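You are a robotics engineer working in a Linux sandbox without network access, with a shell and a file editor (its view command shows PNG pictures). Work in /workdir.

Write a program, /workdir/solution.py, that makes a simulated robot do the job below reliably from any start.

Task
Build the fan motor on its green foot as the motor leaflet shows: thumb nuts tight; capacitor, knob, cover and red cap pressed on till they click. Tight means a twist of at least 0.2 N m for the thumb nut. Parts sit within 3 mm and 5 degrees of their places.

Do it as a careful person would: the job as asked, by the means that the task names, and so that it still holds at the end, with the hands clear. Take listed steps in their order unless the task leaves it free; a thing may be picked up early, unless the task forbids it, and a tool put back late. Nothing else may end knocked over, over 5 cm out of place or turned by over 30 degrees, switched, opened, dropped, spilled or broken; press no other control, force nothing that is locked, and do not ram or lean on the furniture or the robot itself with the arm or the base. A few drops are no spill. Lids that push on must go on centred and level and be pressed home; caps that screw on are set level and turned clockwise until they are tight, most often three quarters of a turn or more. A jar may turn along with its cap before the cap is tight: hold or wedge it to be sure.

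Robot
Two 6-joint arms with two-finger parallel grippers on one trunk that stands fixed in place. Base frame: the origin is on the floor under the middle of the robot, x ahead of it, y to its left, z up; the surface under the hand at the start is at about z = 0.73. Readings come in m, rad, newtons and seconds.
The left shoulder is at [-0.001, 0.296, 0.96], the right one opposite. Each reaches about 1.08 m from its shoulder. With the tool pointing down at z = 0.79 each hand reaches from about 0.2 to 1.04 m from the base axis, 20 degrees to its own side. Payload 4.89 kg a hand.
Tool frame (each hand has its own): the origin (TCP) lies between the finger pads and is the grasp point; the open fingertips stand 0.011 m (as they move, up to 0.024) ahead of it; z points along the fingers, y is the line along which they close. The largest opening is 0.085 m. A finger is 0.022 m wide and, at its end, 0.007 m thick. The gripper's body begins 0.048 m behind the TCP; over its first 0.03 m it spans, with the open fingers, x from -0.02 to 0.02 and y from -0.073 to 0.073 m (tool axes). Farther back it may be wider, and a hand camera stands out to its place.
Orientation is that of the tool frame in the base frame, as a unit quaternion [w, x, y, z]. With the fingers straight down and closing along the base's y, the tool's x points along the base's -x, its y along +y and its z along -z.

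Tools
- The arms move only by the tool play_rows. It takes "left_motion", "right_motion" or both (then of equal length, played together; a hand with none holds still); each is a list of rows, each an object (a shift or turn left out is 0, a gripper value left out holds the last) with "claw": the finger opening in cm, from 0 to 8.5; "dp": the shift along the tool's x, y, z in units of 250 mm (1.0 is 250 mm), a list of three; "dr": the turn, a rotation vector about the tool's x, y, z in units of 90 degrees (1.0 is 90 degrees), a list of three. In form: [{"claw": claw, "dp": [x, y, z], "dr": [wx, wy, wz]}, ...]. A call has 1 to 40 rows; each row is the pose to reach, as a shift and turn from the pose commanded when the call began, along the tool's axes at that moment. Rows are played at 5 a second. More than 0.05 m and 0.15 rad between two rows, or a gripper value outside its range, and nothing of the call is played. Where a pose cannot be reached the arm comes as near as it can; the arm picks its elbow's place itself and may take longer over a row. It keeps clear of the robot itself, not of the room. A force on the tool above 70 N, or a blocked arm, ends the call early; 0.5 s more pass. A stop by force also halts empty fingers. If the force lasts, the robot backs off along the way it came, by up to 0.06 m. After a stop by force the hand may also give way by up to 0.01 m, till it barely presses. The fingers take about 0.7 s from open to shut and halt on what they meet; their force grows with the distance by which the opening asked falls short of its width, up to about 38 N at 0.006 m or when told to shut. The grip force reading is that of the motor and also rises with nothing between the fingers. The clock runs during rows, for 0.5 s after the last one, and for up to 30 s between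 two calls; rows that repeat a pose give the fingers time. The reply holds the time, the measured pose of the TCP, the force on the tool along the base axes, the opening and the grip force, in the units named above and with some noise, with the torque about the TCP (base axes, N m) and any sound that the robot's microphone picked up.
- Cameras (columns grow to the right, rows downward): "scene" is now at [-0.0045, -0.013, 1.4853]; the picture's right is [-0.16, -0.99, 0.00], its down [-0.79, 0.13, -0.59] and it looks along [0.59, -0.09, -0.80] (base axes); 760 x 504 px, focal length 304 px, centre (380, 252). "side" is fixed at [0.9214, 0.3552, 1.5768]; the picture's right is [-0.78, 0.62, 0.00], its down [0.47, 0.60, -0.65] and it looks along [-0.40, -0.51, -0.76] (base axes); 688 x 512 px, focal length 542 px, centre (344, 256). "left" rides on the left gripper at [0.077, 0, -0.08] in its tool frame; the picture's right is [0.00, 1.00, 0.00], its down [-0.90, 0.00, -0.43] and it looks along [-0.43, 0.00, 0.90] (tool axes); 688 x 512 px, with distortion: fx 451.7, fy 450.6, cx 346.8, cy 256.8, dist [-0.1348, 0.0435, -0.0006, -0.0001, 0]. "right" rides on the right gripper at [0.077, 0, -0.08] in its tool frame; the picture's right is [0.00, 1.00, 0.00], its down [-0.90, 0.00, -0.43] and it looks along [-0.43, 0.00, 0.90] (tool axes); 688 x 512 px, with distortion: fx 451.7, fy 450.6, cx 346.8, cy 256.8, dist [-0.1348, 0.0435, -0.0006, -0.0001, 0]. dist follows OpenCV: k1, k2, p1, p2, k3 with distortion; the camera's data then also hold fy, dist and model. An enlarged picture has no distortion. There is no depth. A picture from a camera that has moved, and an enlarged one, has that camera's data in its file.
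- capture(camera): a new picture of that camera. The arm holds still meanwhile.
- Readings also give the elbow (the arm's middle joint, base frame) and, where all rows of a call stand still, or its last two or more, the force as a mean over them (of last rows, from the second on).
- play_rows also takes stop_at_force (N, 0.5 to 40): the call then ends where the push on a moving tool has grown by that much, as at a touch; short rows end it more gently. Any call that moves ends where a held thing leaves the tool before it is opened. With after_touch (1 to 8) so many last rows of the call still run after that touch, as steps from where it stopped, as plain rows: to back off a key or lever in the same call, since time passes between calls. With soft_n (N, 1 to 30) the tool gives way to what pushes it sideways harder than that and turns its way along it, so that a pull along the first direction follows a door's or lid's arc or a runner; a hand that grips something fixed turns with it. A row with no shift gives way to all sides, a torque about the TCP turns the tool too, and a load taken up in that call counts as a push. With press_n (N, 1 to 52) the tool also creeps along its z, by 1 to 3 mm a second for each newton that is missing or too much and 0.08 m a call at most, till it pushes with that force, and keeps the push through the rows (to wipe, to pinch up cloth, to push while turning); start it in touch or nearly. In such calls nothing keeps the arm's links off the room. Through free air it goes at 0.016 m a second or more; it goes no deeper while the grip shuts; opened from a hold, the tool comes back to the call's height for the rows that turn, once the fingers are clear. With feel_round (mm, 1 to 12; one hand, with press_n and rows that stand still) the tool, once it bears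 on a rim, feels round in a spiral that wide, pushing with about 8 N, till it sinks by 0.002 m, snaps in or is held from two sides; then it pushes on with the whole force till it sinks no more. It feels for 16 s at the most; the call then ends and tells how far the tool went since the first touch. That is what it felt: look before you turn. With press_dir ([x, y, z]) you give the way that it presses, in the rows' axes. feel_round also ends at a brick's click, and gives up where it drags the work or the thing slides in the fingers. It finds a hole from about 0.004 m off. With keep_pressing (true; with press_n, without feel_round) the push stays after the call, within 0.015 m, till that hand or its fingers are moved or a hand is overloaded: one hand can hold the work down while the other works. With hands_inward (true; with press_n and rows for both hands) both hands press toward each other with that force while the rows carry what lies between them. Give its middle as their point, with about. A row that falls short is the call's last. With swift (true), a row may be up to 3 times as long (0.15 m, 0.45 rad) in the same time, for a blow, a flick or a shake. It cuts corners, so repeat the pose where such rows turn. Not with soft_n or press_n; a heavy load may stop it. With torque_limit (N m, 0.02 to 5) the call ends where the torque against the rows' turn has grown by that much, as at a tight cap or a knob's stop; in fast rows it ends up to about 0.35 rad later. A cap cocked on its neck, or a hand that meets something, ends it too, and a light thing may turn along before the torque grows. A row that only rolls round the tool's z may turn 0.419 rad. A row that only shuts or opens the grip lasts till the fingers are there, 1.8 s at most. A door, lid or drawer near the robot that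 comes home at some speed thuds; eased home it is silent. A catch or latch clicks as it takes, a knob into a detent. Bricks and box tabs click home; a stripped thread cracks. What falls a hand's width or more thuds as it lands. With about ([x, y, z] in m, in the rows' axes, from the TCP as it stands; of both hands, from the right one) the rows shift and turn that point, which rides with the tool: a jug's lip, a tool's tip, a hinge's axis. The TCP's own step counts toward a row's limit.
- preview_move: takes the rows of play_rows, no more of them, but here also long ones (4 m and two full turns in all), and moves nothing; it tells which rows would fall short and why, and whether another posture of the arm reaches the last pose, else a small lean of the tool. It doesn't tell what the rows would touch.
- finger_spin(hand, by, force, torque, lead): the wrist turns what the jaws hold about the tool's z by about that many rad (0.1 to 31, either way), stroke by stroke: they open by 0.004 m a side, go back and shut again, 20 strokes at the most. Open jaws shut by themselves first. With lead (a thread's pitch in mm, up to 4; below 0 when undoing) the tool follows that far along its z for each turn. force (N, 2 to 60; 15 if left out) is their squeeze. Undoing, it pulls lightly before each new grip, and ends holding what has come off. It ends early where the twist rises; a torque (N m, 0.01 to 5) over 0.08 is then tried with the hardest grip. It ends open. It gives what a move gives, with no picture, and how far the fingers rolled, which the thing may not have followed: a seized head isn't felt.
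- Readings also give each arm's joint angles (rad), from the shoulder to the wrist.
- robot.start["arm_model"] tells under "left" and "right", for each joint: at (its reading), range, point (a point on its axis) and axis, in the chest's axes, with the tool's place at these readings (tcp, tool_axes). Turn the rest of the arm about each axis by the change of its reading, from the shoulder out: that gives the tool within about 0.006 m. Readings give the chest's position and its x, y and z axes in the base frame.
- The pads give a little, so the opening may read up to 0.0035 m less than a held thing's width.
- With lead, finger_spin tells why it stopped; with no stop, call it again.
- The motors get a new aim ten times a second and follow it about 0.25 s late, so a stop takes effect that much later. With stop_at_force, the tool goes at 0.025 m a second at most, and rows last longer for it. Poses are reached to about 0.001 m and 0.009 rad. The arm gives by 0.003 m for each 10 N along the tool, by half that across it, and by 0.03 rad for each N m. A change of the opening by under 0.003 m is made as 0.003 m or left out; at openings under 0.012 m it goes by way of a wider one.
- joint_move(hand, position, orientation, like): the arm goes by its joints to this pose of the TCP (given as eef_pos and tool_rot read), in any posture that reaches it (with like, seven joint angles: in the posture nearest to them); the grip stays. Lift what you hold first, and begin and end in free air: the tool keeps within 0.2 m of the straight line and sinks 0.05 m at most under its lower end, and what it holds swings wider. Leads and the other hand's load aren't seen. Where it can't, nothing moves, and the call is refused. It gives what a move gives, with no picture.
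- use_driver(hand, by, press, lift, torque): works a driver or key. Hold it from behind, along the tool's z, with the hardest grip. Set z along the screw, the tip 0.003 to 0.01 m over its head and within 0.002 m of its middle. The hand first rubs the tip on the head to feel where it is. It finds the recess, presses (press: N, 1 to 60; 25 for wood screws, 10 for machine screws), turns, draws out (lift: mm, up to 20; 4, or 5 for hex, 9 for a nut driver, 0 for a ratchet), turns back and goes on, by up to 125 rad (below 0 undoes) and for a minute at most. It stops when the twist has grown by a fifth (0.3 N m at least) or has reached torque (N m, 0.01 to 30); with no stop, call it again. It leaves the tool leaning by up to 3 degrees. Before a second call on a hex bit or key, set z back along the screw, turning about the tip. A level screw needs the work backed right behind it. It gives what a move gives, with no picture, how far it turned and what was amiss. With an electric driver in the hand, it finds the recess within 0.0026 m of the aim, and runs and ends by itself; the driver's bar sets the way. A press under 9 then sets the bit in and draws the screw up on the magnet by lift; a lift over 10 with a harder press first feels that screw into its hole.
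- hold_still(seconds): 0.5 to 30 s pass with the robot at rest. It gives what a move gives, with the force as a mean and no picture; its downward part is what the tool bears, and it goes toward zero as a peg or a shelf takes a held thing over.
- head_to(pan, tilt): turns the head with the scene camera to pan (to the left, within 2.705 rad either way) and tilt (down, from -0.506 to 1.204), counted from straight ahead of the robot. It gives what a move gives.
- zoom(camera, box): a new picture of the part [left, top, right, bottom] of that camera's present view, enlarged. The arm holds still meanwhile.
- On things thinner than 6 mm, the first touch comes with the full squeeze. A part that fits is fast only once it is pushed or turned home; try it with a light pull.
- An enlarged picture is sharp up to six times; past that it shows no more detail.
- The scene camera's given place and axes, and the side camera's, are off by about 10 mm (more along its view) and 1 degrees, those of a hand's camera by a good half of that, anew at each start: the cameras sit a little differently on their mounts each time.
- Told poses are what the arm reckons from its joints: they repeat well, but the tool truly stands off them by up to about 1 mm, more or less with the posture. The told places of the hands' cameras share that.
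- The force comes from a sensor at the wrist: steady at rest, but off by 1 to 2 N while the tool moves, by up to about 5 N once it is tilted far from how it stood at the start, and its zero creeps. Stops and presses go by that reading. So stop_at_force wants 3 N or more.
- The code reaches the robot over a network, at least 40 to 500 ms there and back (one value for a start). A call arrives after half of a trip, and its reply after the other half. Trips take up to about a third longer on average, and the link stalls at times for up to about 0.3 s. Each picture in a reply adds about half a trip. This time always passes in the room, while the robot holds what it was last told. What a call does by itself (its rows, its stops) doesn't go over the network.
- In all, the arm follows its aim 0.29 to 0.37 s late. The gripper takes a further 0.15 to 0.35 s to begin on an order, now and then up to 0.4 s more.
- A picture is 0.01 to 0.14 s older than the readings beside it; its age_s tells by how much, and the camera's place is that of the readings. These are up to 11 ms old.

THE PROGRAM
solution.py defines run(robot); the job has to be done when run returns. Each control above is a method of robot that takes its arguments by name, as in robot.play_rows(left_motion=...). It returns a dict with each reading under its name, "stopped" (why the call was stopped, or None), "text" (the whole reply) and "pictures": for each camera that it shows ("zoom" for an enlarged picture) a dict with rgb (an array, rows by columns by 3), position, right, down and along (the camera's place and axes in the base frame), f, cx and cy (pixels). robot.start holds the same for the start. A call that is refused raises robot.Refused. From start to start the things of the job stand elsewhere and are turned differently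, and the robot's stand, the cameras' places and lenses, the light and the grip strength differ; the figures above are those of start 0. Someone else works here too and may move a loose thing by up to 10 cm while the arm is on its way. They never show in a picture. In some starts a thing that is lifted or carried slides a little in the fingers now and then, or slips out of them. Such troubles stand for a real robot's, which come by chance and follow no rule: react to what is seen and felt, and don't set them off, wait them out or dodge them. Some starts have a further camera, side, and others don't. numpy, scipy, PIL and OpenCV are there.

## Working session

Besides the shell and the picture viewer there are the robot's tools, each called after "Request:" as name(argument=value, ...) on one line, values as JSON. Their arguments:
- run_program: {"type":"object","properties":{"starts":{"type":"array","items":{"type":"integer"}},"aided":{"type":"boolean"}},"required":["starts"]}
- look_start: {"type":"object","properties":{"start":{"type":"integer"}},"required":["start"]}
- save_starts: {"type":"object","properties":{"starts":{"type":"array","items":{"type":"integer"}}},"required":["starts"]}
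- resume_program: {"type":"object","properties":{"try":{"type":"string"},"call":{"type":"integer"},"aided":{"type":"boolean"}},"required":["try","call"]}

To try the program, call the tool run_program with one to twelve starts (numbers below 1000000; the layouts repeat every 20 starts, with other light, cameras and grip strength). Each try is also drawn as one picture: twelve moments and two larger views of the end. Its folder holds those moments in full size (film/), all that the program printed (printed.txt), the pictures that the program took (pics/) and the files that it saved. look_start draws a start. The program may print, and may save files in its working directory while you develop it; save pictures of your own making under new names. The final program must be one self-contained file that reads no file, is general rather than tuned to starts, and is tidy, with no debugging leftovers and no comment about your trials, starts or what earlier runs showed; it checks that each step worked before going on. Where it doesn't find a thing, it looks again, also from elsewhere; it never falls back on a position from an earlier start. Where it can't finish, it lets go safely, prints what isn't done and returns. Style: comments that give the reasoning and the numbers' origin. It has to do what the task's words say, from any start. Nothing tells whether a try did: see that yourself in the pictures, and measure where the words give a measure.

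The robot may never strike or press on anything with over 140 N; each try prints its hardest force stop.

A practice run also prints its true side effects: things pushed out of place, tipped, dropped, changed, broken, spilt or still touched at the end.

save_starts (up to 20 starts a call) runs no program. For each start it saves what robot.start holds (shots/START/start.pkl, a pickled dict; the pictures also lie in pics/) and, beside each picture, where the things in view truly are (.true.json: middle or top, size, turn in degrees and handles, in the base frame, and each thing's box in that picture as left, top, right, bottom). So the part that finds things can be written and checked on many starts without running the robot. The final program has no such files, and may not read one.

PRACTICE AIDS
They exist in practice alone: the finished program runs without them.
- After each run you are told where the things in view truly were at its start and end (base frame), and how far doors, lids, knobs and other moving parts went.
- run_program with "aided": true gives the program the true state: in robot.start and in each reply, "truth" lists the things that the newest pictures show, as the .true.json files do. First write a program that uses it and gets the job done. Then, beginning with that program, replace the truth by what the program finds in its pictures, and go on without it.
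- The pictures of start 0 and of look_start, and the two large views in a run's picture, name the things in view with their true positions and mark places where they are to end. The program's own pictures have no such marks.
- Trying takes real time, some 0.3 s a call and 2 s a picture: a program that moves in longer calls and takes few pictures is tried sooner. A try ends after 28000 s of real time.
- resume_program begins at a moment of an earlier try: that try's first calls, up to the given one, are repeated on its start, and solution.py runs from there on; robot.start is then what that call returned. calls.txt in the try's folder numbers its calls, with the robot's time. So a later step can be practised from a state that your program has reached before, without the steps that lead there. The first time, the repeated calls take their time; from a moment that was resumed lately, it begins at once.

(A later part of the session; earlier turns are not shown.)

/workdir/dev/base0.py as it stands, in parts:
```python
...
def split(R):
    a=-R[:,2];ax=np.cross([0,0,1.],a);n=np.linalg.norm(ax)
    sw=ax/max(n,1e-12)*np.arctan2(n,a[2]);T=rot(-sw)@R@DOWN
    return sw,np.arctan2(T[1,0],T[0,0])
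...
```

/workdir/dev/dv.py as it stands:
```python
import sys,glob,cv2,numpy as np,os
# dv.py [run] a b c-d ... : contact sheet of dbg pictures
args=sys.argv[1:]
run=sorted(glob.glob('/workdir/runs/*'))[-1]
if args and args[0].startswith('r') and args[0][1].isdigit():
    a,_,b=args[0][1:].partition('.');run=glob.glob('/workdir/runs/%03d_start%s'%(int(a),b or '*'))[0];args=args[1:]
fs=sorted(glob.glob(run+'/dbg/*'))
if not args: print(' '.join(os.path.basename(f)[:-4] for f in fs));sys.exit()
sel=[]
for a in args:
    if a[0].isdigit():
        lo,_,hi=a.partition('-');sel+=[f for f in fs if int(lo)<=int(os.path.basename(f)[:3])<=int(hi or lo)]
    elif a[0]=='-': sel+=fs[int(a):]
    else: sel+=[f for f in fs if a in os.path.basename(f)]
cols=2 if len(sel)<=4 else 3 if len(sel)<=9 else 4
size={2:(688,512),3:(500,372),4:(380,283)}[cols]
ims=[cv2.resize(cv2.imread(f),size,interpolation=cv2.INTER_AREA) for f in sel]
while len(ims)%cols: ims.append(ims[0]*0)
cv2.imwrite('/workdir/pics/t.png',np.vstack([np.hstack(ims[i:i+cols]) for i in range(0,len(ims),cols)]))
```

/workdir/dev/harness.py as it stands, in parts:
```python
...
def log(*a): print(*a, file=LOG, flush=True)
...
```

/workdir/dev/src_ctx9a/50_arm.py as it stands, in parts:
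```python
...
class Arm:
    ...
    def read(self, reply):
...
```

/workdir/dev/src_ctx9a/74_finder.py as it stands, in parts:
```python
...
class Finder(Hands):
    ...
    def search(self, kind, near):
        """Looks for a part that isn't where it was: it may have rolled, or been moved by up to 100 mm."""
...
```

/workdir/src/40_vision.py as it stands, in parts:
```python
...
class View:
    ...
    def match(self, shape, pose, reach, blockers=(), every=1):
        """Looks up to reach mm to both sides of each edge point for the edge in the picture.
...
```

```bash
cd /workdir && sed -n 198,275p runs/030_start92/log.txt | cut -c1-230; python dev/dv.py r30.92 24-27
```

```text
== state 3 after call 157 t=263.5 real 749 cpu 131 282 193
PLAN stage rotor right lean 90 width 43.5 cost 1.89 tip 31.4 crowd 0.44 0.00 doubt 0.0
    take [539.56  81.24 768.5 ] lean [14.21 -1.81] yaw -7.3 
    put [359.07  11.84 771.5 ] lean [12.4   7.16] yaw 30.0
#163 [773s +2.0] play_rows {} R n=11 claw=5.15 t=279.2 p=[537.5  69.8 841.6] f=[0.1, -0.3, -0.6] tq=[0.06, 0.0, -0.01] w=51.2 g=0.1
#164 [774s +1.2] play_rows {'stop_at_force': 6.0} R n=2 claw=-1.00 t=281.1 p=[537.9  69.1 819. ] f=[0.7, -0.3, -0.4] tq=[0.05, 0.07, 0.02] w=51.2 g=0.0
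#165 [775s +1.5] zoom right
hover: merit 0.79 colour 1.00 flip [103, -35] moved [ 0.35 -1.69  0.05] [571.6   79.83 751.77] lean [-13.2  -89.05] yaw -8.4
#166 [778s +2.2] play_rows {} R n=2 claw=-1.00 t=282.6 p=[538.   71.3 803.4] f=[-0.1, -0.8, -0.2] tq=[0.1, -0.03, -0.01] w=51.2 g=0.0
#167 [779s +1.1] play_rows {'stop_at_force': 6.0} R n=2 claw=-1.00 t=285.0 p=[539.6  80.8 768.4] f=[0.3, -0.7, -0.4] tq=[0.11, 0.02, 0.01] w=51.2 g=0.2
at grasp: err [-0.1   0.36  0.19]
#168 [782s +3.5] play_rows {} R n=2 claw=0.00 t=287.4 p=[539.8  80.8 768.5] f=[0.3, -0.3, -0.7] tq=[0.08, 0.01, 0.0] w=42.3 g=33.0
#169 [784s +1.4] play_rows {'stop_at_force': 12.0} R n=1 claw=-1.00 t=288.4 p=[539.6  80.4 775.4] f=[0.1, -0.4, -4.4] tq=[0.05, -0.03, -0.03] w=42.3 g=32.8
#170 [784s +0.8] play_rows {} R n=3 claw=-1.00 t=289.8 p=[539.8  80.7 793.3] f=[0.3, -0.2, -4.3] tq=[0.02, -0.01, -0.03] w=42.3 g=32.7
#172 [789s +4.4] play_rows {} R n=13 claw=-1.00 t=293.3 p=[359.   13.2 796.4] f=[0.3, -0.4, -3.7] tq=[0.06, 0.0, 0.01] w=42.3 g=32.8
#173 [791s +1.9] zoom right
in hand: merit 0.97 [0.97 0.85 0.5  0.48 0.85 0.4 ] shift [ 0.23 -0.07  0.05] turn [ 0.    0.35 -0.03]
#174 [793s +1.8] play_rows {} R n=2 claw=-1.00 t=294.9 p=[358.8  12.  789.1] f=[0.1, -0.5, -4.0] tq=[0.09, -0.02, 0.01] w=42.3 g=32.5
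#175 [795s +2.5] play_rows {'stop_at_force': 4.0} R n=2 claw=-1.00 t=296.8 p=[359.   12.3 768.6] f=[0.1, -0.2, -3.2] tq=[0.05, -0.05, 0.0] w=42.3 g=32.6
       stopped in row 2 (right hand): the force on the tool changed by as much as was asked; the commanded pose now lies on the row's line, as far along as the tool got
#176 [797s +1.4] play_rows {} R n=2 claw=4.95 t=298.3 p=[359.   12.3 768.6] f=[-0.2, -0.4, 0.1] tq=[0.04, -0.04, 0.0] w=50.1 g=0.0
#177 [799s +1.7] play_rows {} R n=6 claw=-1.00 t=300.3 p=[361.7   7.7 821.8] f=[-0.1, -0.2, -1.2] tq=[0.06, -0.03, -0.02] w=50.1 g=0.1
#180 [803s +3.8] play_rows {} R n=19 claw=8.50 t=305.2 p=[331.2  18.7 869.8] f=[0.7, -0.6, -0.9] tq=[0.09, 0.11, -0.03] w=85.1 g=0.1
#181 [804s +1.3] zoom right
#184 [808s +2.9] play_rows {} R n=14 claw=8.50 t=309.2 p=[312.9   1.7 870. ] f=[0.6, 0.1, -0.8] tq=[0.01, 0.08, -0.03] w=85.1 g=0.0
#185 [810s +1.8] zoom right
#188 [813s +3.3] play_rows {} R n=15 claw=8.50 t=313.5 p=[329.1 -16.6 869.9] f=[-0.1, 0.3, -0.6] tq=[-0.03, -0.01, -0.01] w=85.1 g=0.1
#189 [815s +1.2] zoom right
#192 [818s +2.9] play_rows {} R n=14 claw=8.50 t=317.6 p=[348.   -0.2 870.1] f=[0.3, -0.3, -0.6] tq=[0.02, 0.04, -0.03] w=85.1 g=0.2
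#193 [819s +1.2] zoom right
dump 3 round
examine rotor 4 [329.97   0.08 751.97] [(219, 0.75, '[330.15   0.23 751.5 ]', 91), (218, 0.75, '[330.15   0.23 751.5 ]', 91), (129, 0.64, '[330.31  -0.54 753.17]', 89)]
#195 [851s +3.6] play_rows {} R n=22 claw=-1.00 t=339.5 p=[ 415.7 -477.4 1123.8] f=[0.6, 0.0, -1.2] tq=[0.0, 0.08, -0.02] w=85.1 g=0.0
#196 [852s +1.0] play_rows {} R n=4 claw=-1.00 t=341.0 p=[ 421.7 -520.8 1147. ] f=[0.6, 0.5, -1.1] tq=[-0.06, 0.09, -0.03] w=85.1 g=0.1
PLAN build rotor left lean -36 width 11.8 cost 0.62 tip 72.6 crowd 0.00 0.00 doubt 0.0
    take [304.09 -14.96 759.68] lean [ 27.44 -47.06] yaw -149.7 
    put [504.41 -56.14 844.87] lean [-17.86 -30.71] yaw -30.2
AIM off left [ 2.9   0.76 -0.59] [ 0.  4. -6.]
#202 [856s +3.5] play_rows {} L n=24 claw=2.58 t=347.4 p=[239.5 -51.7 811.7] f=[0.3, 1.1, -1.1] tq=[-0.06, -0.09, -0.1] w=25.5 g=0.1
#203 [858s +1.2] zoom left
hover: merit 1.00 colour 1.00 flip [163] moved [-0.07 -0.18 -0.03] [384.07  31.54 751.69] lean [ 45.08 -77.88] yaw 30.1
#204 [859s +0.9] play_rows {} L n=2 claw=-1.00 t=348.9 p=[250.3 -45.9 804.1] f=[0.4, 1.1, -0.1] tq=[-0.11, 0.02, -0.08] w=25.5 g=0.0
#205 [861s +2.8] play_rows {'stop_at_force': 6.0} L n=3 claw=-1.00 t=352.9 p=[304.3 -15.6 759.3] f=[0.4, 1.4, -0.2] tq=[-0.12, 0.02, -0.11] w=25.5 g=0.1
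at grasp: err [ 0.23 -0.48  0.01]
#206 [863s +1.4] play_rows {} L n=2 claw=0.00 t=354.4 p=[304.2 -15.5 759.3] f=[0.3, 1.6, -0.2] tq=[-0.12, -0.02, -0.09] w=11.5 g=33.3
#207 [864s +1.0] play_rows {'stop_at_force': 12.0} L n=1 claw=-1.00 t=355.5 p=[304.3 -15.5 766.4] f=[0.2, 1.6, -3.9] tq=[-0.21, 0.08, -0.17] w=11.5 g=32.8
#208 [865s +1.2] play_rows {} L n=3 claw=-1.00 t=356.8 p=[303.8 -15.4 784.3] f=[1.3, 1.3, -3.8] tq=[-0.19, 0.21, -0.07] w=11.5 g=33.0
#210 [871s +5.6] play_rows {} L n=25 claw=-1.00 t=362.8 p=[504.  -56.3 957.9] f=[-0.1, 0.1, -3.0] tq=[0.07, 0.18, -0.03] w=11.2 g=32.8
#211 [872s +1.3] zoom left
in hand: merit 0.43 [0.19 0.18 0.15 0.2  0.16 0.22 0.32 0.26 0.43 0.43 0.31 0.26] shift [-18.62   0.23   7.33] turn [  2.39 -89.4    2.31]
#213 [880s +3.8] play_rows {} L n=9 claw=-1.00 t=367.8 p=[503.9 -56.5 926.6] f=[-0.7, 0.4, -2.5] tq=[0.05, 0.14, -0.01] w=11.2 g=32.8
#214 [884s +3.5] play_rows {'stop_at_force': 6.0} L n=2 claw=-1.00 t=370.4 p=[505.2 -56.1 885.3] f=[-0.5, 0.5, -2.5] tq=[0.04, 0.18, -0.02] w=11.2 g=33.0
#215 [886s +2.2] zoom left
in hand: merit 0.42 [0.18 0.18 0.16 0.23 0.23 0.24 0.35 0.42 0.41 0.42 0.2  0.25] shift [-19.78  -0.44  15.3 ] turn [  0.37 -95.07   0.36]
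SETBACK the rotor does not lie in the fingers as it should
#216 [893s +4.2] zoom left
in hand: merit 0.42 [0.19 0.16 0.16 0.23 0.22 0.2  0.33 0.4  0.42 0.4  0.23 0.23] shift [-15.12   0.25  10.15] turn [  2.64 -93.75   2.55]
#218 [905s +7.2] play_rows {} L n=24 claw=-1.00 t=381.2 p=[303.7 -16.2 840.2] f=[2.9, 0.1, 2.7] tq=[-0.25, -0.19, -0.19] w=11.2 g=32.6
#219 [906s +1.4] play_rows {'stop_at_force': 6.0} L n=3 claw=-1.00 t=382.4 p=[303.2 -15.1 839. ] f=[0.6, 1.5, -3.4] tq=[-0.19, 0.11, -0.14] w=11.2 g=33.1
       stopped in row 1 (left hand): the force on the tool changed by as much as was asked; the commanded pose now lies on the row's line, as far along as the tool got
#220 [908s +1.5] play_rows {} L n=3 claw=-1.00 t=383.7 p=[303.7 -14.5 859.6] f=[1.2, 1.1, -4.7] tq=[-0.06, 0.02, -0.06] w=11.2 g=32.2
#221 [910s +2.3] play_rows {'stop_at_force': 4.0} L n=4 claw=-1.00 t=385.6 p=[303.9 -15.1 839.1] f=[0.8, 1.2, -4.3] tq=[-0.1, 0.04, -0.07] w=11.2 g=32.5
       stopped in row 1 (left hand): the force on the tool changed by as much as was asked; the commanded pose now lies on the row's line, as far along as the tool got
#222 [912s +1.5] play_rows {} L n=2 claw=1.78 t=387.2 p=[303.9 -15.2 839.2] f=[1.5, 1.2, -1.0] tq=[-0.06, 0.02, -0.05] w=17.6 g=0.0
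       heard: thud, thud
#223 [913s +1.8] play_rows {} L n=6 claw=-1.00 t=389.2 p=[303.7 -14.9 896.5] f=[0.7, 1.3, -0.9] tq=[-0.08, -0.02, -0.12] w=17.6 g=0.0
#226 [916s +2.4] play_rows {} L n=11 claw=8.50 t=392.4 p=[347.    1.4 949.5] f=[0.6, 0.9, -0.2] tq=[-0.12, 0.08, -0.01] w=85.1 g=0.0
#227 [917s +1.2] zoom left
#230 [921s +3.1] play_rows {} L n=14 claw=8.50 t=396.5 p=[329.1  18.  949.5] f=[0.5, 0.1, 0.8] tq=[-0.02, 0.07, -0.01] w=85.1 g=0.1
#231 [922s +1.2] zoom left
#234 [926s +2.9] play_rows {} L n=15 claw=8.50 t=400.8 p=[312.1  -0.8 949.6] f=[1.0, 0.2, 0.1] tq=[-0.02, 0.14, 0.0] w=85.1 g=0.1
#235 [927s +1.3] zoom left
#238 [930s +2.9] play_rows {} L n=14 claw=8.50 t=404.9 p=[330.4 -17.7 949.8] f=[0.1, 0.9, 0.4] tq=[-0.14, 0.0, -0.01] w=85.1 g=0.1
#239 [932s +1.3] zoom left
dump 4 round
examine rotor 4 [329.81   0.37 831.46] [(-54, 0.08, '[366.13 -31.48 936.98]', 145), (-66, 0.28, '[308.32 -33.58 934.42]', 87), (-72, 0.13, '[336.63   5.33 938.81]', 87)]
#242 [956s +1.0] play_rows {} L n=4 claw=8.50 t=421.0 p=[333.7 -84.2 998.4] f=[0.5, 0.5, 0.5] tq=[-0.07, 0.1, -0.01] w=85.1 g=0.1
#243 [957s +0.9] zoom left
```

View /workdir/pics/t.png

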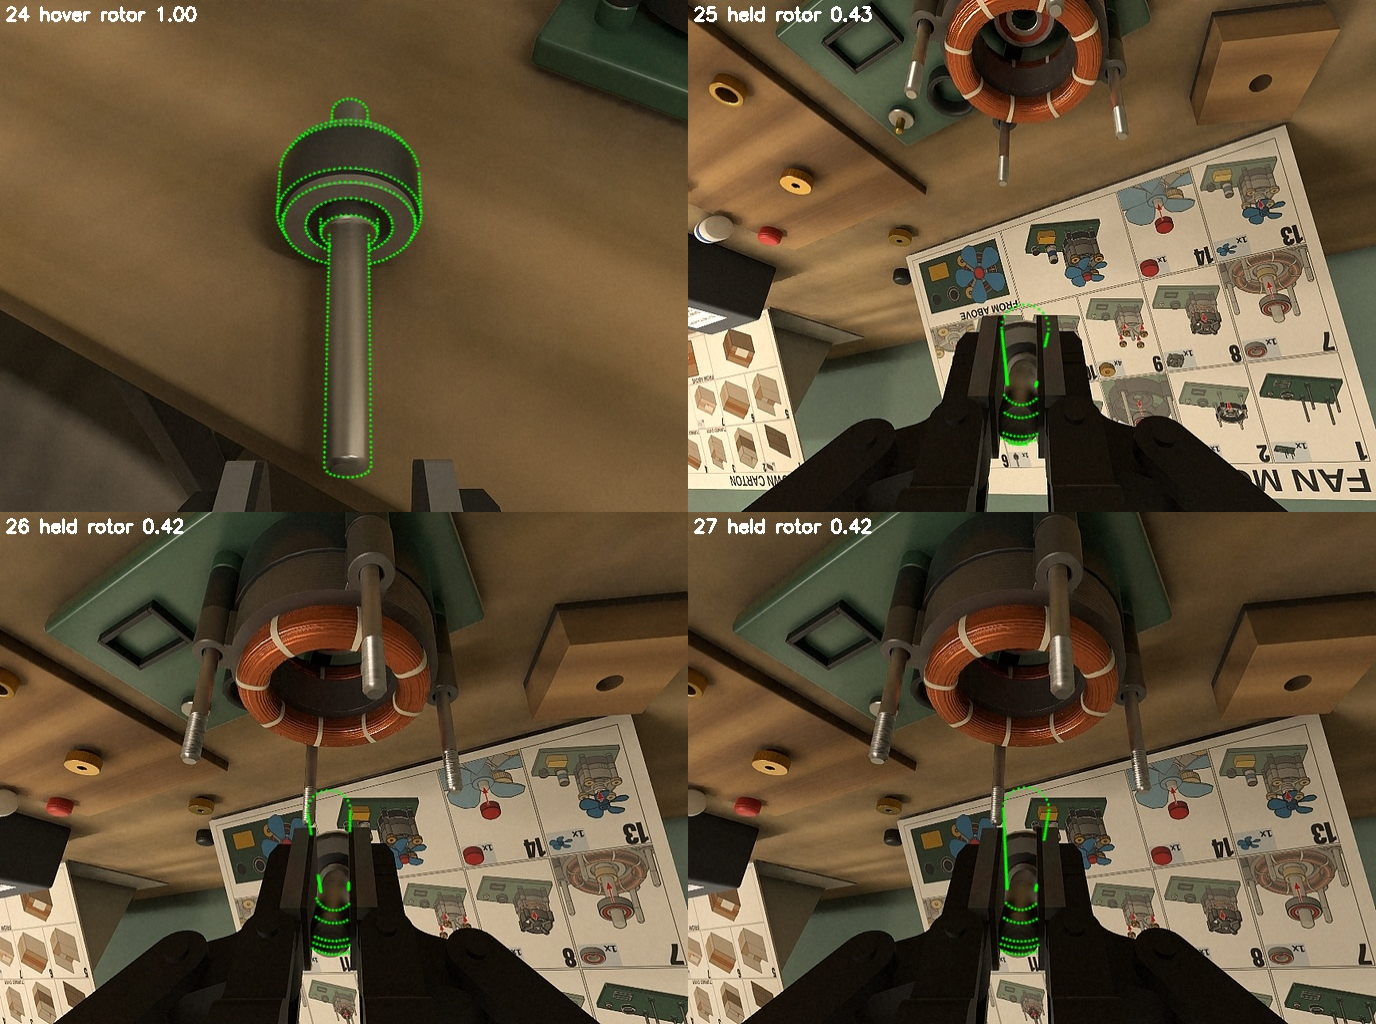

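```bash
cd /workdir && cat > dev/t50.py <<'E'
import glob,re
for f in sorted(glob.glob('runs/0[12]*_start*/log.txt')+glob.glob('runs/03*_start*/log.txt')):
    L=open(f).read().split('\n')
    for i,l in enumerate(L):
        if re.match(r'PLAN (build|stage) rotor',l) and 'width 11' in l:
            take=L[i+1]; m=re.search(r'take \[(.*?)\]',take); z=float(m.group(1).split()[2])
            if z>790: continue
            seq=[]
            for k in L[i+1:i+40]:
                if k.startswith('in hand'): seq.append(re.sub(r'\[[^\]]*\] shift','shift',k)[9:]); break
                if 'SETBACK' in k: seq.append(k); break
                if k.startswith('PLAN'): break
            g=[re.search(r' g=([\d.]+)',k).group(1) for k in L[i+1:i+20] if 'claw=0.00' in k][:1]
            print(f[5:16],l[5:60].split('cost')[0],re.search(r'tip \S+',l).group(0),'g',g,seq[0][:90] if seq else '')
E
python dev/t50.py; grep -n "ROTOR" src/30_parts.py; sed -n '/^ROTOR/,/^[A-Z]* = Kind/p' src/30_parts.py | head -30
```

```text
021_start11 build rotor left lean -56 width 11.8  tip 99.1 g [] SETBACK the left arm has no way to where it is needed
021_start11 build rotor left lean -56 width 11.8  tip 99.1 g [] SETBACK the left arm has no way to where it is needed
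021_start11 build rotor left lean -56 width 11.8  tip 99.1 g [] SETBACK the left arm has no way to where it is needed
021_start11 build rotor left lean -56 width 11.8  tip 99.1 g [] SETBACK the left arm has no way to where it is needed
021_start11 build rotor left lean -56 width 11.8  tip 99.1 g [] SETBACK the left arm has no way to where it is needed
021_start8/ build rotor right lean -56 width 11.8  tip 75.1 g ['30.4'] merit 0.68 shift [2.74 0.15 3.89] turn [-0.01 -6.96 -0.25]
022_start11 build rotor left lean -56 width 11.8  tip 75.1 g ['35.8'] merit 0.65 shift [ 0.48  0.3  -0.02] turn [ 0.07 -0.27 -0.68]
022_start8/ build rotor right lean -36 width 11.8  tip 72.6 g ['29.9'] merit 0.96 shift [ 0.07 -0.01 -0.41] turn [ 0.   -9.37 -0.31]
023_start31 stage rotor left lean 90 width 11.8  tip 60.5 g ['27.1'] SETBACK the rotor is not in the fingers
023_start31 stage rotor left lean 90 width 11.8  tip 60.5 g ['26.8'] SETBACK the rotor is not in the fingers
023_start31 stage rotor left lean 67 width 11.8  tip 58.8 g ['26.6'] SETBACK the rotor is not in the fingers
023_start31 stage rotor left lean 90 width 11.8  tip 60.5 g ['26.3'] SETBACK the rotor is not in the fingers
023_start31 stage rotor left lean 113 width 11.8  tip 70.7 g ['26.6'] merit 0.82 shift [ 0.27 -0.06 -1.25] turn [ 0.06 -5.86  0.76]
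023_start31 build rotor right lean -46 width 11.8  tip 75.7 g ['27.1'] merit 0.79 shift [-0.08 -0.04 -0.13] turn [ 0.04 -1.79 -0.23]
023_start32 stage rotor right lean 90 width 11.8  tip 60.5 g ['28.6'] SETBACK the rotor is not in the fingers
023_start32 stage rotor right lean 90 width 11.8  tip 60.5 g ['28.6'] SETBACK the rotor is not in the fingers
023_start32 stage rotor right lean 67 width 11.8  tip 59.6 g ['28.7'] SETBACK the rotor is not in the fingers
023_start32 stage rotor right lean 67 width 11.8  tip 59.6 g ['28.5'] SETBACK the rotor is not in the fingers
023_start32 build rotor right lean 46 width 11.8  tip 75.7 g ['28.8'] SETBACK the right arm was stopped on its way
024_start28 build rotor right lean -56 width 11.8  tip 75.1 g ['35.4'] merit 0.77 shift [ 0.08 -0.06 -0.05] turn [ 0.   -0.47 -0.03]
024_start51 stage rotor left lean 90 width 11.8  tip 65.5 g ['42.8'] SETBACK the rotor is not in the fingers
024_start51 stage rotor left lean 90 width 11.8  tip 65.5 g ['43.2'] SETBACK the rotor is not in the fingers
024_start51 stage rotor left lean 90 width 11.8  tip 127.5 g ['42.5'] merit 0.09 shift [ 3.73 -0.3   3.12] turn [-0.06 14.36  0.98]
024_start51 stage rotor right lean 90 width 11.8  tip 122.5 g ['43.2'] merit 0.57 shift [-2.19  0.26 -1.77] turn [ 0.28 -7.01  3.67]
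024_start51 build rotor left lean -36 width 11.8  tip 72.6 g ['43.0'] merit 1.04 shift [-0.13 -0.14 -0.27] turn [ 0.06 -0.18 -0.28]
024_start52 build rotor left lean -56 width 11.8  tip 75.1 g ['31.6'] merit 0.78 shift [ 0.57 -0.06  0.04] turn [ 0.   -0.32 -0.03]
028_start48 build rotor right lean -56 width 11.8  tip 75.1 g ['37.8'] merit 0.65 shift [ 2.95  0.   -0.22] turn [-0.   -0.07  0.12]
028_start71 build rotor left lean -56 width 11.8  tip 75.1 g ['43.3'] merit 0.71 shift [ 1.02 -0.27  0.71] turn [-0.03 -7.77 -0.47]
028_start72 build rotor left lean -36 width 11.8  tip 72.6 g ['28.8'] SETBACK the left arm was stopped on its way
030_start68 build rotor right lean -56 width 11.8  tip 75.1 g ['32.6'] merit 1.03 shift [-0.24  0.06 -0.09] turn [-0.01 -0.52  0.05]
030_start91 stage rotor left lean 90 width 11.8  tip 74.0 g ['40.5'] merit 0.94 shift [-3.41  0.01  1.74] turn [ 0.   -2.13 -0.36]
030_start91 build rotor right lean -46 width 11.8  tip 75.7 g ['40.8'] merit 1.04 shift [-0.87 -0.04 -0.11] turn [ 0.   -0.73 -0.01]
030_start92 build rotor left lean -36 width 11.8  tip 72.6 g ['33.3'] merit 0.43 shift [-18.62   0.23   7.33] turn [  2.39 -89.4    2.31]
164:ROTOR = Kind('rotor', rotor_shape(), (-.32, -.05, -.13), 11.8, (58, 125), (68, 80, 92), room=7., shows=.58,
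177:LONG = ROTOR, CAPACITOR
201:    Step(ROTOR, 22., 51., STATOR),
202:    Step(SLEEVE, 74., SHAFT_TOP, ROTOR),
203:    Step(BEARING, 84.3, SHAFT_TOP, ROTOR),
204:    Step(SILVER, 67.8, SHAFT_TOP - 21, ROTOR, inside=3.5),
210:    Step(COLLAR, 110., SHAFT_TOP, ROTOR),
211:    Step(FAN, 118., SHAFT_TOP, ROTOR, yaw=-PI / 2),
212:    Step(CAP, 138., SHAFT_TOP, ROTOR, finish='click'),
ROTOR = Kind('rotor', rotor_shape(), (-.32, -.05, -.13), 11.8, (58, 125), (68, 80, 92), room=7., shows=.58,
             pinches=[(0, 36.4, 43.5)])
BEARING = Kind('bearing', bearing_shape(), (-.13, .03, -.08), 31.9, (0, 10), (2.5, 5.5), plain=True, shows=.74)
```

```bash
cd /workdir && cat src/78_planner.py
```

```text
# ---------------------------------------------------------------------------------------------
# Choosing how to take a part
# ---------------------------------------------------------------------------------------------

class Hold:
    """The tool's pose on a part that is turned about its axis by spin.

    The fingers open to wide and shut on width. gap is the least room that the hand must have,
    and slack how far it may stop short.
    """

    def __init__(self, pose, spin, width, wide, cost, gap=.5, slack=2.):
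        self.pose, self.spin, self.width, self.wide = pose, spin, width, wide
        self.cost, self.gap, self.slack = cost, gap, slack


# A part that is laid on its side may be let go this far over the table.
DROP = 3.


def firm_holds(kind, leans):
    """Holds with the fingers shutting along the part's y and leaning from its axis."""
    holds, (low, high) = [], kind.band
    for lean in {sign * lean for lean in leans for sign in (1, -1)}:
        R, sin, cos = DOWN @ rot(Y * lean), abs(math.sin(lean)), abs(math.cos(lean))
        inset, heights, shallow = 0., kind.tips, 0.
        if lean:
            # The part's axis crosses the pads as deep as leaves their corners 1.5 mm clear when it lies flat.
            room = kind.girth + DROP * (abs(lean) > 2.1 and not kind.plain)
            inset = float(np.clip((room - 1.5 - 11 * cos) / sin, 2, 11))
            # When it stands, either way up, the lower corners must clear the table as well.
            beyond, clear = min(inset / cos, 11 / sin), 2 + max(11 - inset * sin / cos, 0) * sin
            if abs(lean) < 1.05:
                tips = sorted({max(tip, clear) for tip in kind.tips})
                heights, shallow = [tip + beyond for tip in tips], max(tips[0] + 4 - high, 0)
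            elif abs(lean) < 2.1 or kind is ROTOR:
                heights = [min(low + 11, (low + high) / 2)]
            else:
                tip = min(high - 2, kind.height - clear)
                heights, shallow = [tip - beyond], max(low + 4 - tip, 0)
        for rank, height in enumerate(heights):
            pose = Pose(Z * height - R @ Z * (fingertip(kind.width) - inset), R)
            cost = min(abs(lean), PI - abs(lean)) + .15 * rank + shallow
            holds += [Hold(pose, spin, kind.width, kind.wide, cost) for spin in kind.sides]
    return holds


def leaning(y, leans):
    """Orientations of a tool that shuts along y, if that is level enough, and leans about it from pointing down."""
    z = unit(y * y[2] - Z)
    return [rot(y * lean) @ np.column_stack([np.cross(y, z), y, z]) for lean in leans if abs(y[2]) < .6]


def other_ways(kind):
    """Directions besides its sides along which the fingers can shut on a small part."""
    return [sign * axis for axis in ((X, Z) if kind.period else (Z,)) for sign in (1, -1) if kind.radius < 35]


def makeshift_holds(kind, pose):
    """Holds that only get a part out of a tight place: shallow, off its middle, across other sides or a wall."""
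    holds, (low, high), room = [], kind.band, min(7, kind.wide - kind.width)
    # The heavy parts get out of a shallow hold, and the rotor swings down if it is held far from its core.
    depths = (8, 5) if kind in (ROTOR, STATOR) else (8, 5, 2.5)
    heights = (low + 11,) if kind is ROTOR else (low + 2.5, (low + high) / 2, high - 2.5)
    pinches = [(Z * z, heading(side + PI / 2), kind.width, room) for side in kind.sides for z in heights]
    pinches += [(kind.middle, across, np.ptp(kind.skin @ across), room) for across in other_ways(kind)]
    for radius, z, width in kind.pinches:
        pinches += [(heading(side + by) * radius + Z * z, sign * heading(side + by), width, 8)
                    for side in turns(4) for by in (0, -.25, .25) for sign in (1, -1)]
    for centre, across, width, room in pinches:
        rotations = leaning(pose.R @ across, (0, .35, -.35, .7, -.7))
        for R, depth, aside in itertools.product(rotations, depths, (0, 5, -5, 9, -9)):
            tool = Pose(pose(centre) + R @ vec(aside, 0, depth - fingertip(width)), R)
            cost = 4 / depth + (aside / 9) ** 2 + .03 * norm(centre - kind.middle)
            # The hand comes by feel, so it may graze a neighbour.
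            holds.append(Hold(pose.inv() @ tool, 0., width, width + room, cost, -.7, max(depth / 2, 2)))
    return holds


def rim_holds(kind, pose):
    """The last resort for a small part that is wedged in: fingers that barely pass it take 3.5 mm of its rim."""
    holds = []
    for across in [heading(side + PI / 2) for side in kind.sides if kind.radius < 35] + other_ways(kind):
        out = (kind.skin - kind.middle) @ across
        width, faces = np.ptp(out), [pose(kind.skin[sign * out > out.max() - .8]) for sign in (1, -1)]
        for R, aside in itertools.product(leaning(pose.R @ across, np.linspace(-.85, .85, 11)), range(-9, 10, 3)):
            frame = Pose(pose(kind.middle) + R[:, 0] * aside, R)
            rim = max(face[abs(face[:, 0]) < 9, 2].min(initial=99) for face in map(frame.inv(), faces))
            if rim < 99:
                tool = frame.backed(fingertip(width) - rim - 3.5)
                holds.append(Hold(pose.inv() @ tool, 0., width, width + 3.6, (aside / 9) ** 2, -1., 1.5))
    return holds


def hand_gaps(tool, opening, cloud):
    """How far from the hand those points are that are near it."""
    local = tool.inv()(cloud)
    near = (abs(local[:, 0] - 20) < 90) & (abs(local[:, 1]) < 85) & (local[:, 2] < 40)
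    return np.append(hand_shape(round(opening)).distances(local[near]), 99)


def lies_level(pose):
    return not .001 < abs(pose.axis[2]) < .999


def turns_left(kind, pose):
    """How often a part must be turned by a quarter before it can be built in; a long one goes in as it lies."""
    tilt = min(pose.tilt, PI - pose.tilt) if kind.plain else pose.tilt
    return int(tilt > .7 and kind not in LONG) + int(tilt > 2.4)


def lowest(tool, opening):
    return tool(hand_skin(round(opening)))[:, 2].min()


def cheapest(options, *stages):
    """The option with the least sum of costs, or None. Later stages are worked out only where they matter.

    A stage gives an option's next cost, or a list of (cost, option) that it branches into.
    """
    order = itertools.count()
    queue = [(0., 0, next(order), option) for option in options]
    while queue:
        total, done, _, option = heapq.heappop(queue)
        if done == len(stages):
            return option
        result = stages[done](option)
        for cost, branch in result if isinstance(result, list) else [(result, option)]:
            if cost < math.inf:
                heapq.heappush(queue, (total + cost, done + 1, next(order), branch))
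    return None


class Stance:
    """The hand on a part where it is taken up (thing is then given, with its skin as own) or set down.

    frame is the part's, turned about its axis to suit the fingers.
    """

    def __init__(self, frame, hold, surroundings, thing=None, own=None):
        self.frame, self.hold, self.thing, self.own = frame, hold, thing, own
        self.known, self.clutter, self.walls = surroundings
        self.tool = frame @ hold.pose
        self.tilt = math.acos(np.clip(-self.tool.axis[2], -1, 1))
        self.strains = {}

    def hover(self):
        """Where the hand comes from: along its fingers from 25 mm over the part, or, with the part, from above."""
        if self.own is None:
            return self.tool.shifted(Z * 60)
        tip = self.tool(Z * fingertip(self.hold.wide))
        return self.tool.backed((self.own[:, 2].max() + 25 - tip[2]) / math.cos(self.tilt))

    def strain(self, arm):
        if self.tilt > 1.1:
            return math.inf
        if arm not in self.strains:
            self.strains[arm] = arm.strain(self.tool) + 1.2 * self.tilt ** 2
            if self.tilt > .1 and arm.strain(self.hover) == math.inf:
                self.strains[arm] = math.inf
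        return self.strains[arm]

    def crowding(self):
        """0 where the hand has 8 mm of room, infinite where it would touch something."""
        tool, width, taking = self.tool, self.hold.width, self.own is not None
        wide = self.hold.wide if taking else min(self.hold.wide, width + 6)
        floor = self.own[:, 2].min() if taking and lies_level(self.frame) else TABLE
        # The nearest points come first, and rule most stances out.
        if lowest(tool, width) < floor + .7 or hand_gaps(tool, wide, self.known[:700]).min() < self.hold.gap:
            return math.inf
        # The open fingers must pass the part, and nothing wider of it may lie between them.
        if taking and any(hand_gaps(tool, opening, self.own).min() < .3 for opening in (wide, min(width + 3.5, wide))):
            return math.inf
        spare, hits, wall_hits = 7.5, 0., 0
        for back, opening in [(0, wide), (0, width)] + [(20, wide), (45, wide)] * (taking and self.tilt > .1):
            spare = min(spare, hand_gaps(tool.backed(back), opening, self.known).min() - self.hold.gap)
            # The clutter is known to 2 mm only and has stray points, so it counts by how much of it is in the way.
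            hits = max(hits, np.clip(.4 - hand_gaps(tool.backed(back), opening, self.clutter) / 10, 0, 1).sum())
            wall_hits = max(wall_hits, np.sum(hand_gaps(tool.backed(back), opening, self.walls) < 1))
            if spare < 0 or hits > 60:
                return math.inf
        return 2 / (spare + .5) - .25 + .1 * hits + min(.2 * wall_hits, 3)

    def doubt(self):
        """What failed once may fail again: a like turn of the hand, or fingers where they have met something."""
        tool, wide = self.tool, round(self.hold.wide)
        failed = sum(2 / (1 + (norm(tool.R - R) / .5) ** 4) for R in self.thing.failures)
        for ends in self.thing.snags:
            below = (ends[:, None] - Z * vec(0, 6, 12, 18)[:, None]).reshape(-1, 3)
            gaps = [hand_shape(wide).distances(tool.backed(back).inv()(below)) for back in (0, 15, 30)]
            met = np.mean(np.min(gaps, 0).reshape(len(ends), -1).min(1) < 1.5)
            alike = abs(unit(ends[1] - ends[0]) @ tool.R[:, 1]) > .85 and lowest(tool, wide) < ends[:, 2].min() + 1
            failed += math.inf if met > .8 else 4 * met + alike
        return failed if failed < 3.8 or self.thing.snags else math.inf

    def wrist_cost(self, arm):
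        joints, cloud = arm.wrist(self.tool), np.vstack([self.known, self.clutter])
        hits = sum(np.sum(np.linalg.norm(cloud - joint, axis=1) < 75) for joint in joints)
        return 0. if hits < 8 and joints[:, 2].min() > TABLE + 75 else math.inf


Plan = collections.namedtuple('Plan', 'arm take put')


class Planner(Finder):
    def plan(self, thing, holds, targets, then=lambda frame: 0., ask=True):
        """The best way to carry a part to a target; None if there is none.

        targets gives, for a turn of the fingers about the part, the frames that it may be set
        down in, each with a cost. then gives a further cost of a frame. ask: ask the robot about reach.
        """
        bench, kind, own, refused = self.bench, thing.kind, thing.pose(thing.kind.skin), []
        # The board under a part is not in the fingers' way.
        here = bench.surroundings(thing.middle, own[:, 2].min() + 4 if lies_level(thing.pose) else TABLE, thing)
        there = functools.cache(lambda *at: bench.surroundings(vec(*at), TABLE, thing))
        puts = {}

        def take_cost(plan):
            """Fingers that shut uphill would tip a round part."""
            arm, take = plan.arm, plan.take
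            if take.strain(arm) == math.inf:
                return math.inf
            return (take.hold.cost + take.strain(arm) + 4 * take.tool.R[2, 1] ** 2
                    + .1 * (norm(arm.aim.p - arm.rest.p) < 30) + 3 * (not in_sight(thing.middle, take.hover)))

        def branch(plan):
            found, hold = [], plan.take.hold
            for frame, cost in targets(hold.spin):
                if (frame, hold.pose) not in puts:
                    puts[frame, hold.pose] = Stance(frame, hold, there(*np.round(frame(kind.middle), -1)))
                put = puts[frame, hold.pose]
                found.append((cost + put.strain(plan.arm), plan._replace(put=put)))
            return found

        def reach_cost(arm, stance):
            """What is near a pose that the robot has refused is taken as refused, too."""
            marks = np.vstack([arm.wrist(stance.tool), 40 * stance.tool.R[:, 0]])
            if any(abs(marks - other).max() < 30 for other in refused):
                return math.inf
            self.use(arm)
            if all(self.way(arm, tool, stance.hold.wide) for tool in (stance.tool, stance.hover)):
                return 0.
            refused.append(marks)
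            return math.inf

        takes = [Stance(thing.pose.spun(hold.spin), hold, here, thing, own) for hold in holds]
        return cheapest(
            [Plan(arm, take, None) for take in takes for arm in self.arms],
            take_cost,
            lambda plan: plan.take.doubt,
            lambda plan: plan.take.crowding,
            lambda plan: plan.take.wrist_cost(plan.arm),
            branch,
            lambda plan: plan.put.crowding,
            lambda plan: plan.put.wrist_cost(plan.arm),
            lambda plan: then(plan.put.frame),
            lambda plan: ask and (reach_cost(plan.arm, plan.take) or reach_cost(plan.arm, plan.put)))

    def plan_building(self, thing, step, ask=True):
        """A way to carry a part straight to its seat."""
        kind, seat = thing.kind, self.bench.foot @ step.seat
        # How a short part lies in the fingers is known well enough only if it was taken up level.
        if thing.pose.tilt > .05 and kind not in LONG:
            return None
        any_turn = [(seat.spun(by), 0.) for by in turns(24)]

        @functools.cache
        def targets(spin):
            if not kind.period:
                return any_turn
            return [(seat.spun(spin + by), 0.) for by in turns(round(2 * PI / kind.period))]

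        return self.plan(thing, firm_holds(kind, (0, .3, .62, .8, .98) if kind in LONG else (0,)), targets, ask=ask)

    def resting_places(self, thing):
        """Frames on free spots of the table, turned any way and no farther from upright than now, each with a cost."""
        kind, cloud, frames = thing.kind, self.bench.cloud(thing), []
        attitudes = [rot(Y * PI / 2) @ rot(Z * spin) for spin in turns(4 if kind.period else 2)]
        # A long part is laid flat, as it would hardly stay standing.
        if kind not in LONG or (kind is ROTOR and thing.pose.tilt < .05):
            attitudes += [np.eye(3)] + [rot(Y * PI)] * (kind not in LONG)
        attitudes = [R for R in attitudes if turns_left(kind, Pose(R=R)) <= turns_left(kind, thing.pose)]
        for rank, spot in enumerate(self.bench.free_spots(kind, thing)):
            near = cloud[np.linalg.norm(cloud - spot, axis=1) < 2 * kind.radius + 20]
            for R in (rot(Z * yaw) @ attitude for yaw in turns(12) for attitude in attitudes):
                frame = Pose(spot - R @ kind.middle, R)
                frame = frame.shifted(Z * (TABLE + DROP * (abs(R[2, 2]) < .5) - kind.bottom(frame)))
                if np.all(kind.shape.distances(frame.inv()(near)) > 8):
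                    frames.append((frame, .15 * rank + 2 * turns_left(kind, frame)))
        return frames

    def plan_staging(self, thing, step=None, holds=None):
        """A way to set a part down on a free spot, from where it can be built in or turned further.

        holds gives the holds for a kind at a pose, if they are not to be firm ones.
        """
        kind, frames = thing.kind, self.resting_places(thing)

        @functools.cache
        def sequel(frame):
            before = thing.pose, thing.failures, thing.snags
            thing.pose, thing.failures, thing.snags = at_rest(kind, frame.shifted(-Z * DROP)), [], []
            if turns_left(kind, frame):
                turning, place = firm_holds(kind, (2.34 if frame.tilt > 2.4 else .8,)), thing.pose
                cost = 0. if self.plan(thing, turning, lambda spin: [(place.spun(spin), 0.)], ask=False) else 1.
            else:
                cost = 0. if not step or self.plan_building(thing, step, ask=False) else math.inf
            thing.pose, thing.failures, thing.snags = before
            return cost

        leans = 0, .3, .62, .8, .98, 1.25, PI / 2, 1.9, 2.16, 2.34, 2.52
        return self.plan(thing, holds(kind, thing.pose) if holds else firm_holds(kind, leans), lambda _: frames, sequel)

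    def plan_next(self, thing, step):
        """(plan, whether it builds the part in). A stage on the way is added where it is needed or clearly safer."""
        best = math.inf, None, False
        for extra, holds in ((0., None), (1.5, None), (2., makeshift_holds), (5., rim_holds)):
            if extra >= best[0]:
                break
            plan = self.plan_staging(thing, step, holds) if extra else self.plan_building(thing, step)
            if plan:
                cost = extra + 2 * turns_left(thing.kind, plan.put.frame) + plan.take.crowding + plan.take.doubt
                best = min(best, (cost, plan, not extra), key=first)
        return best[1:]
```

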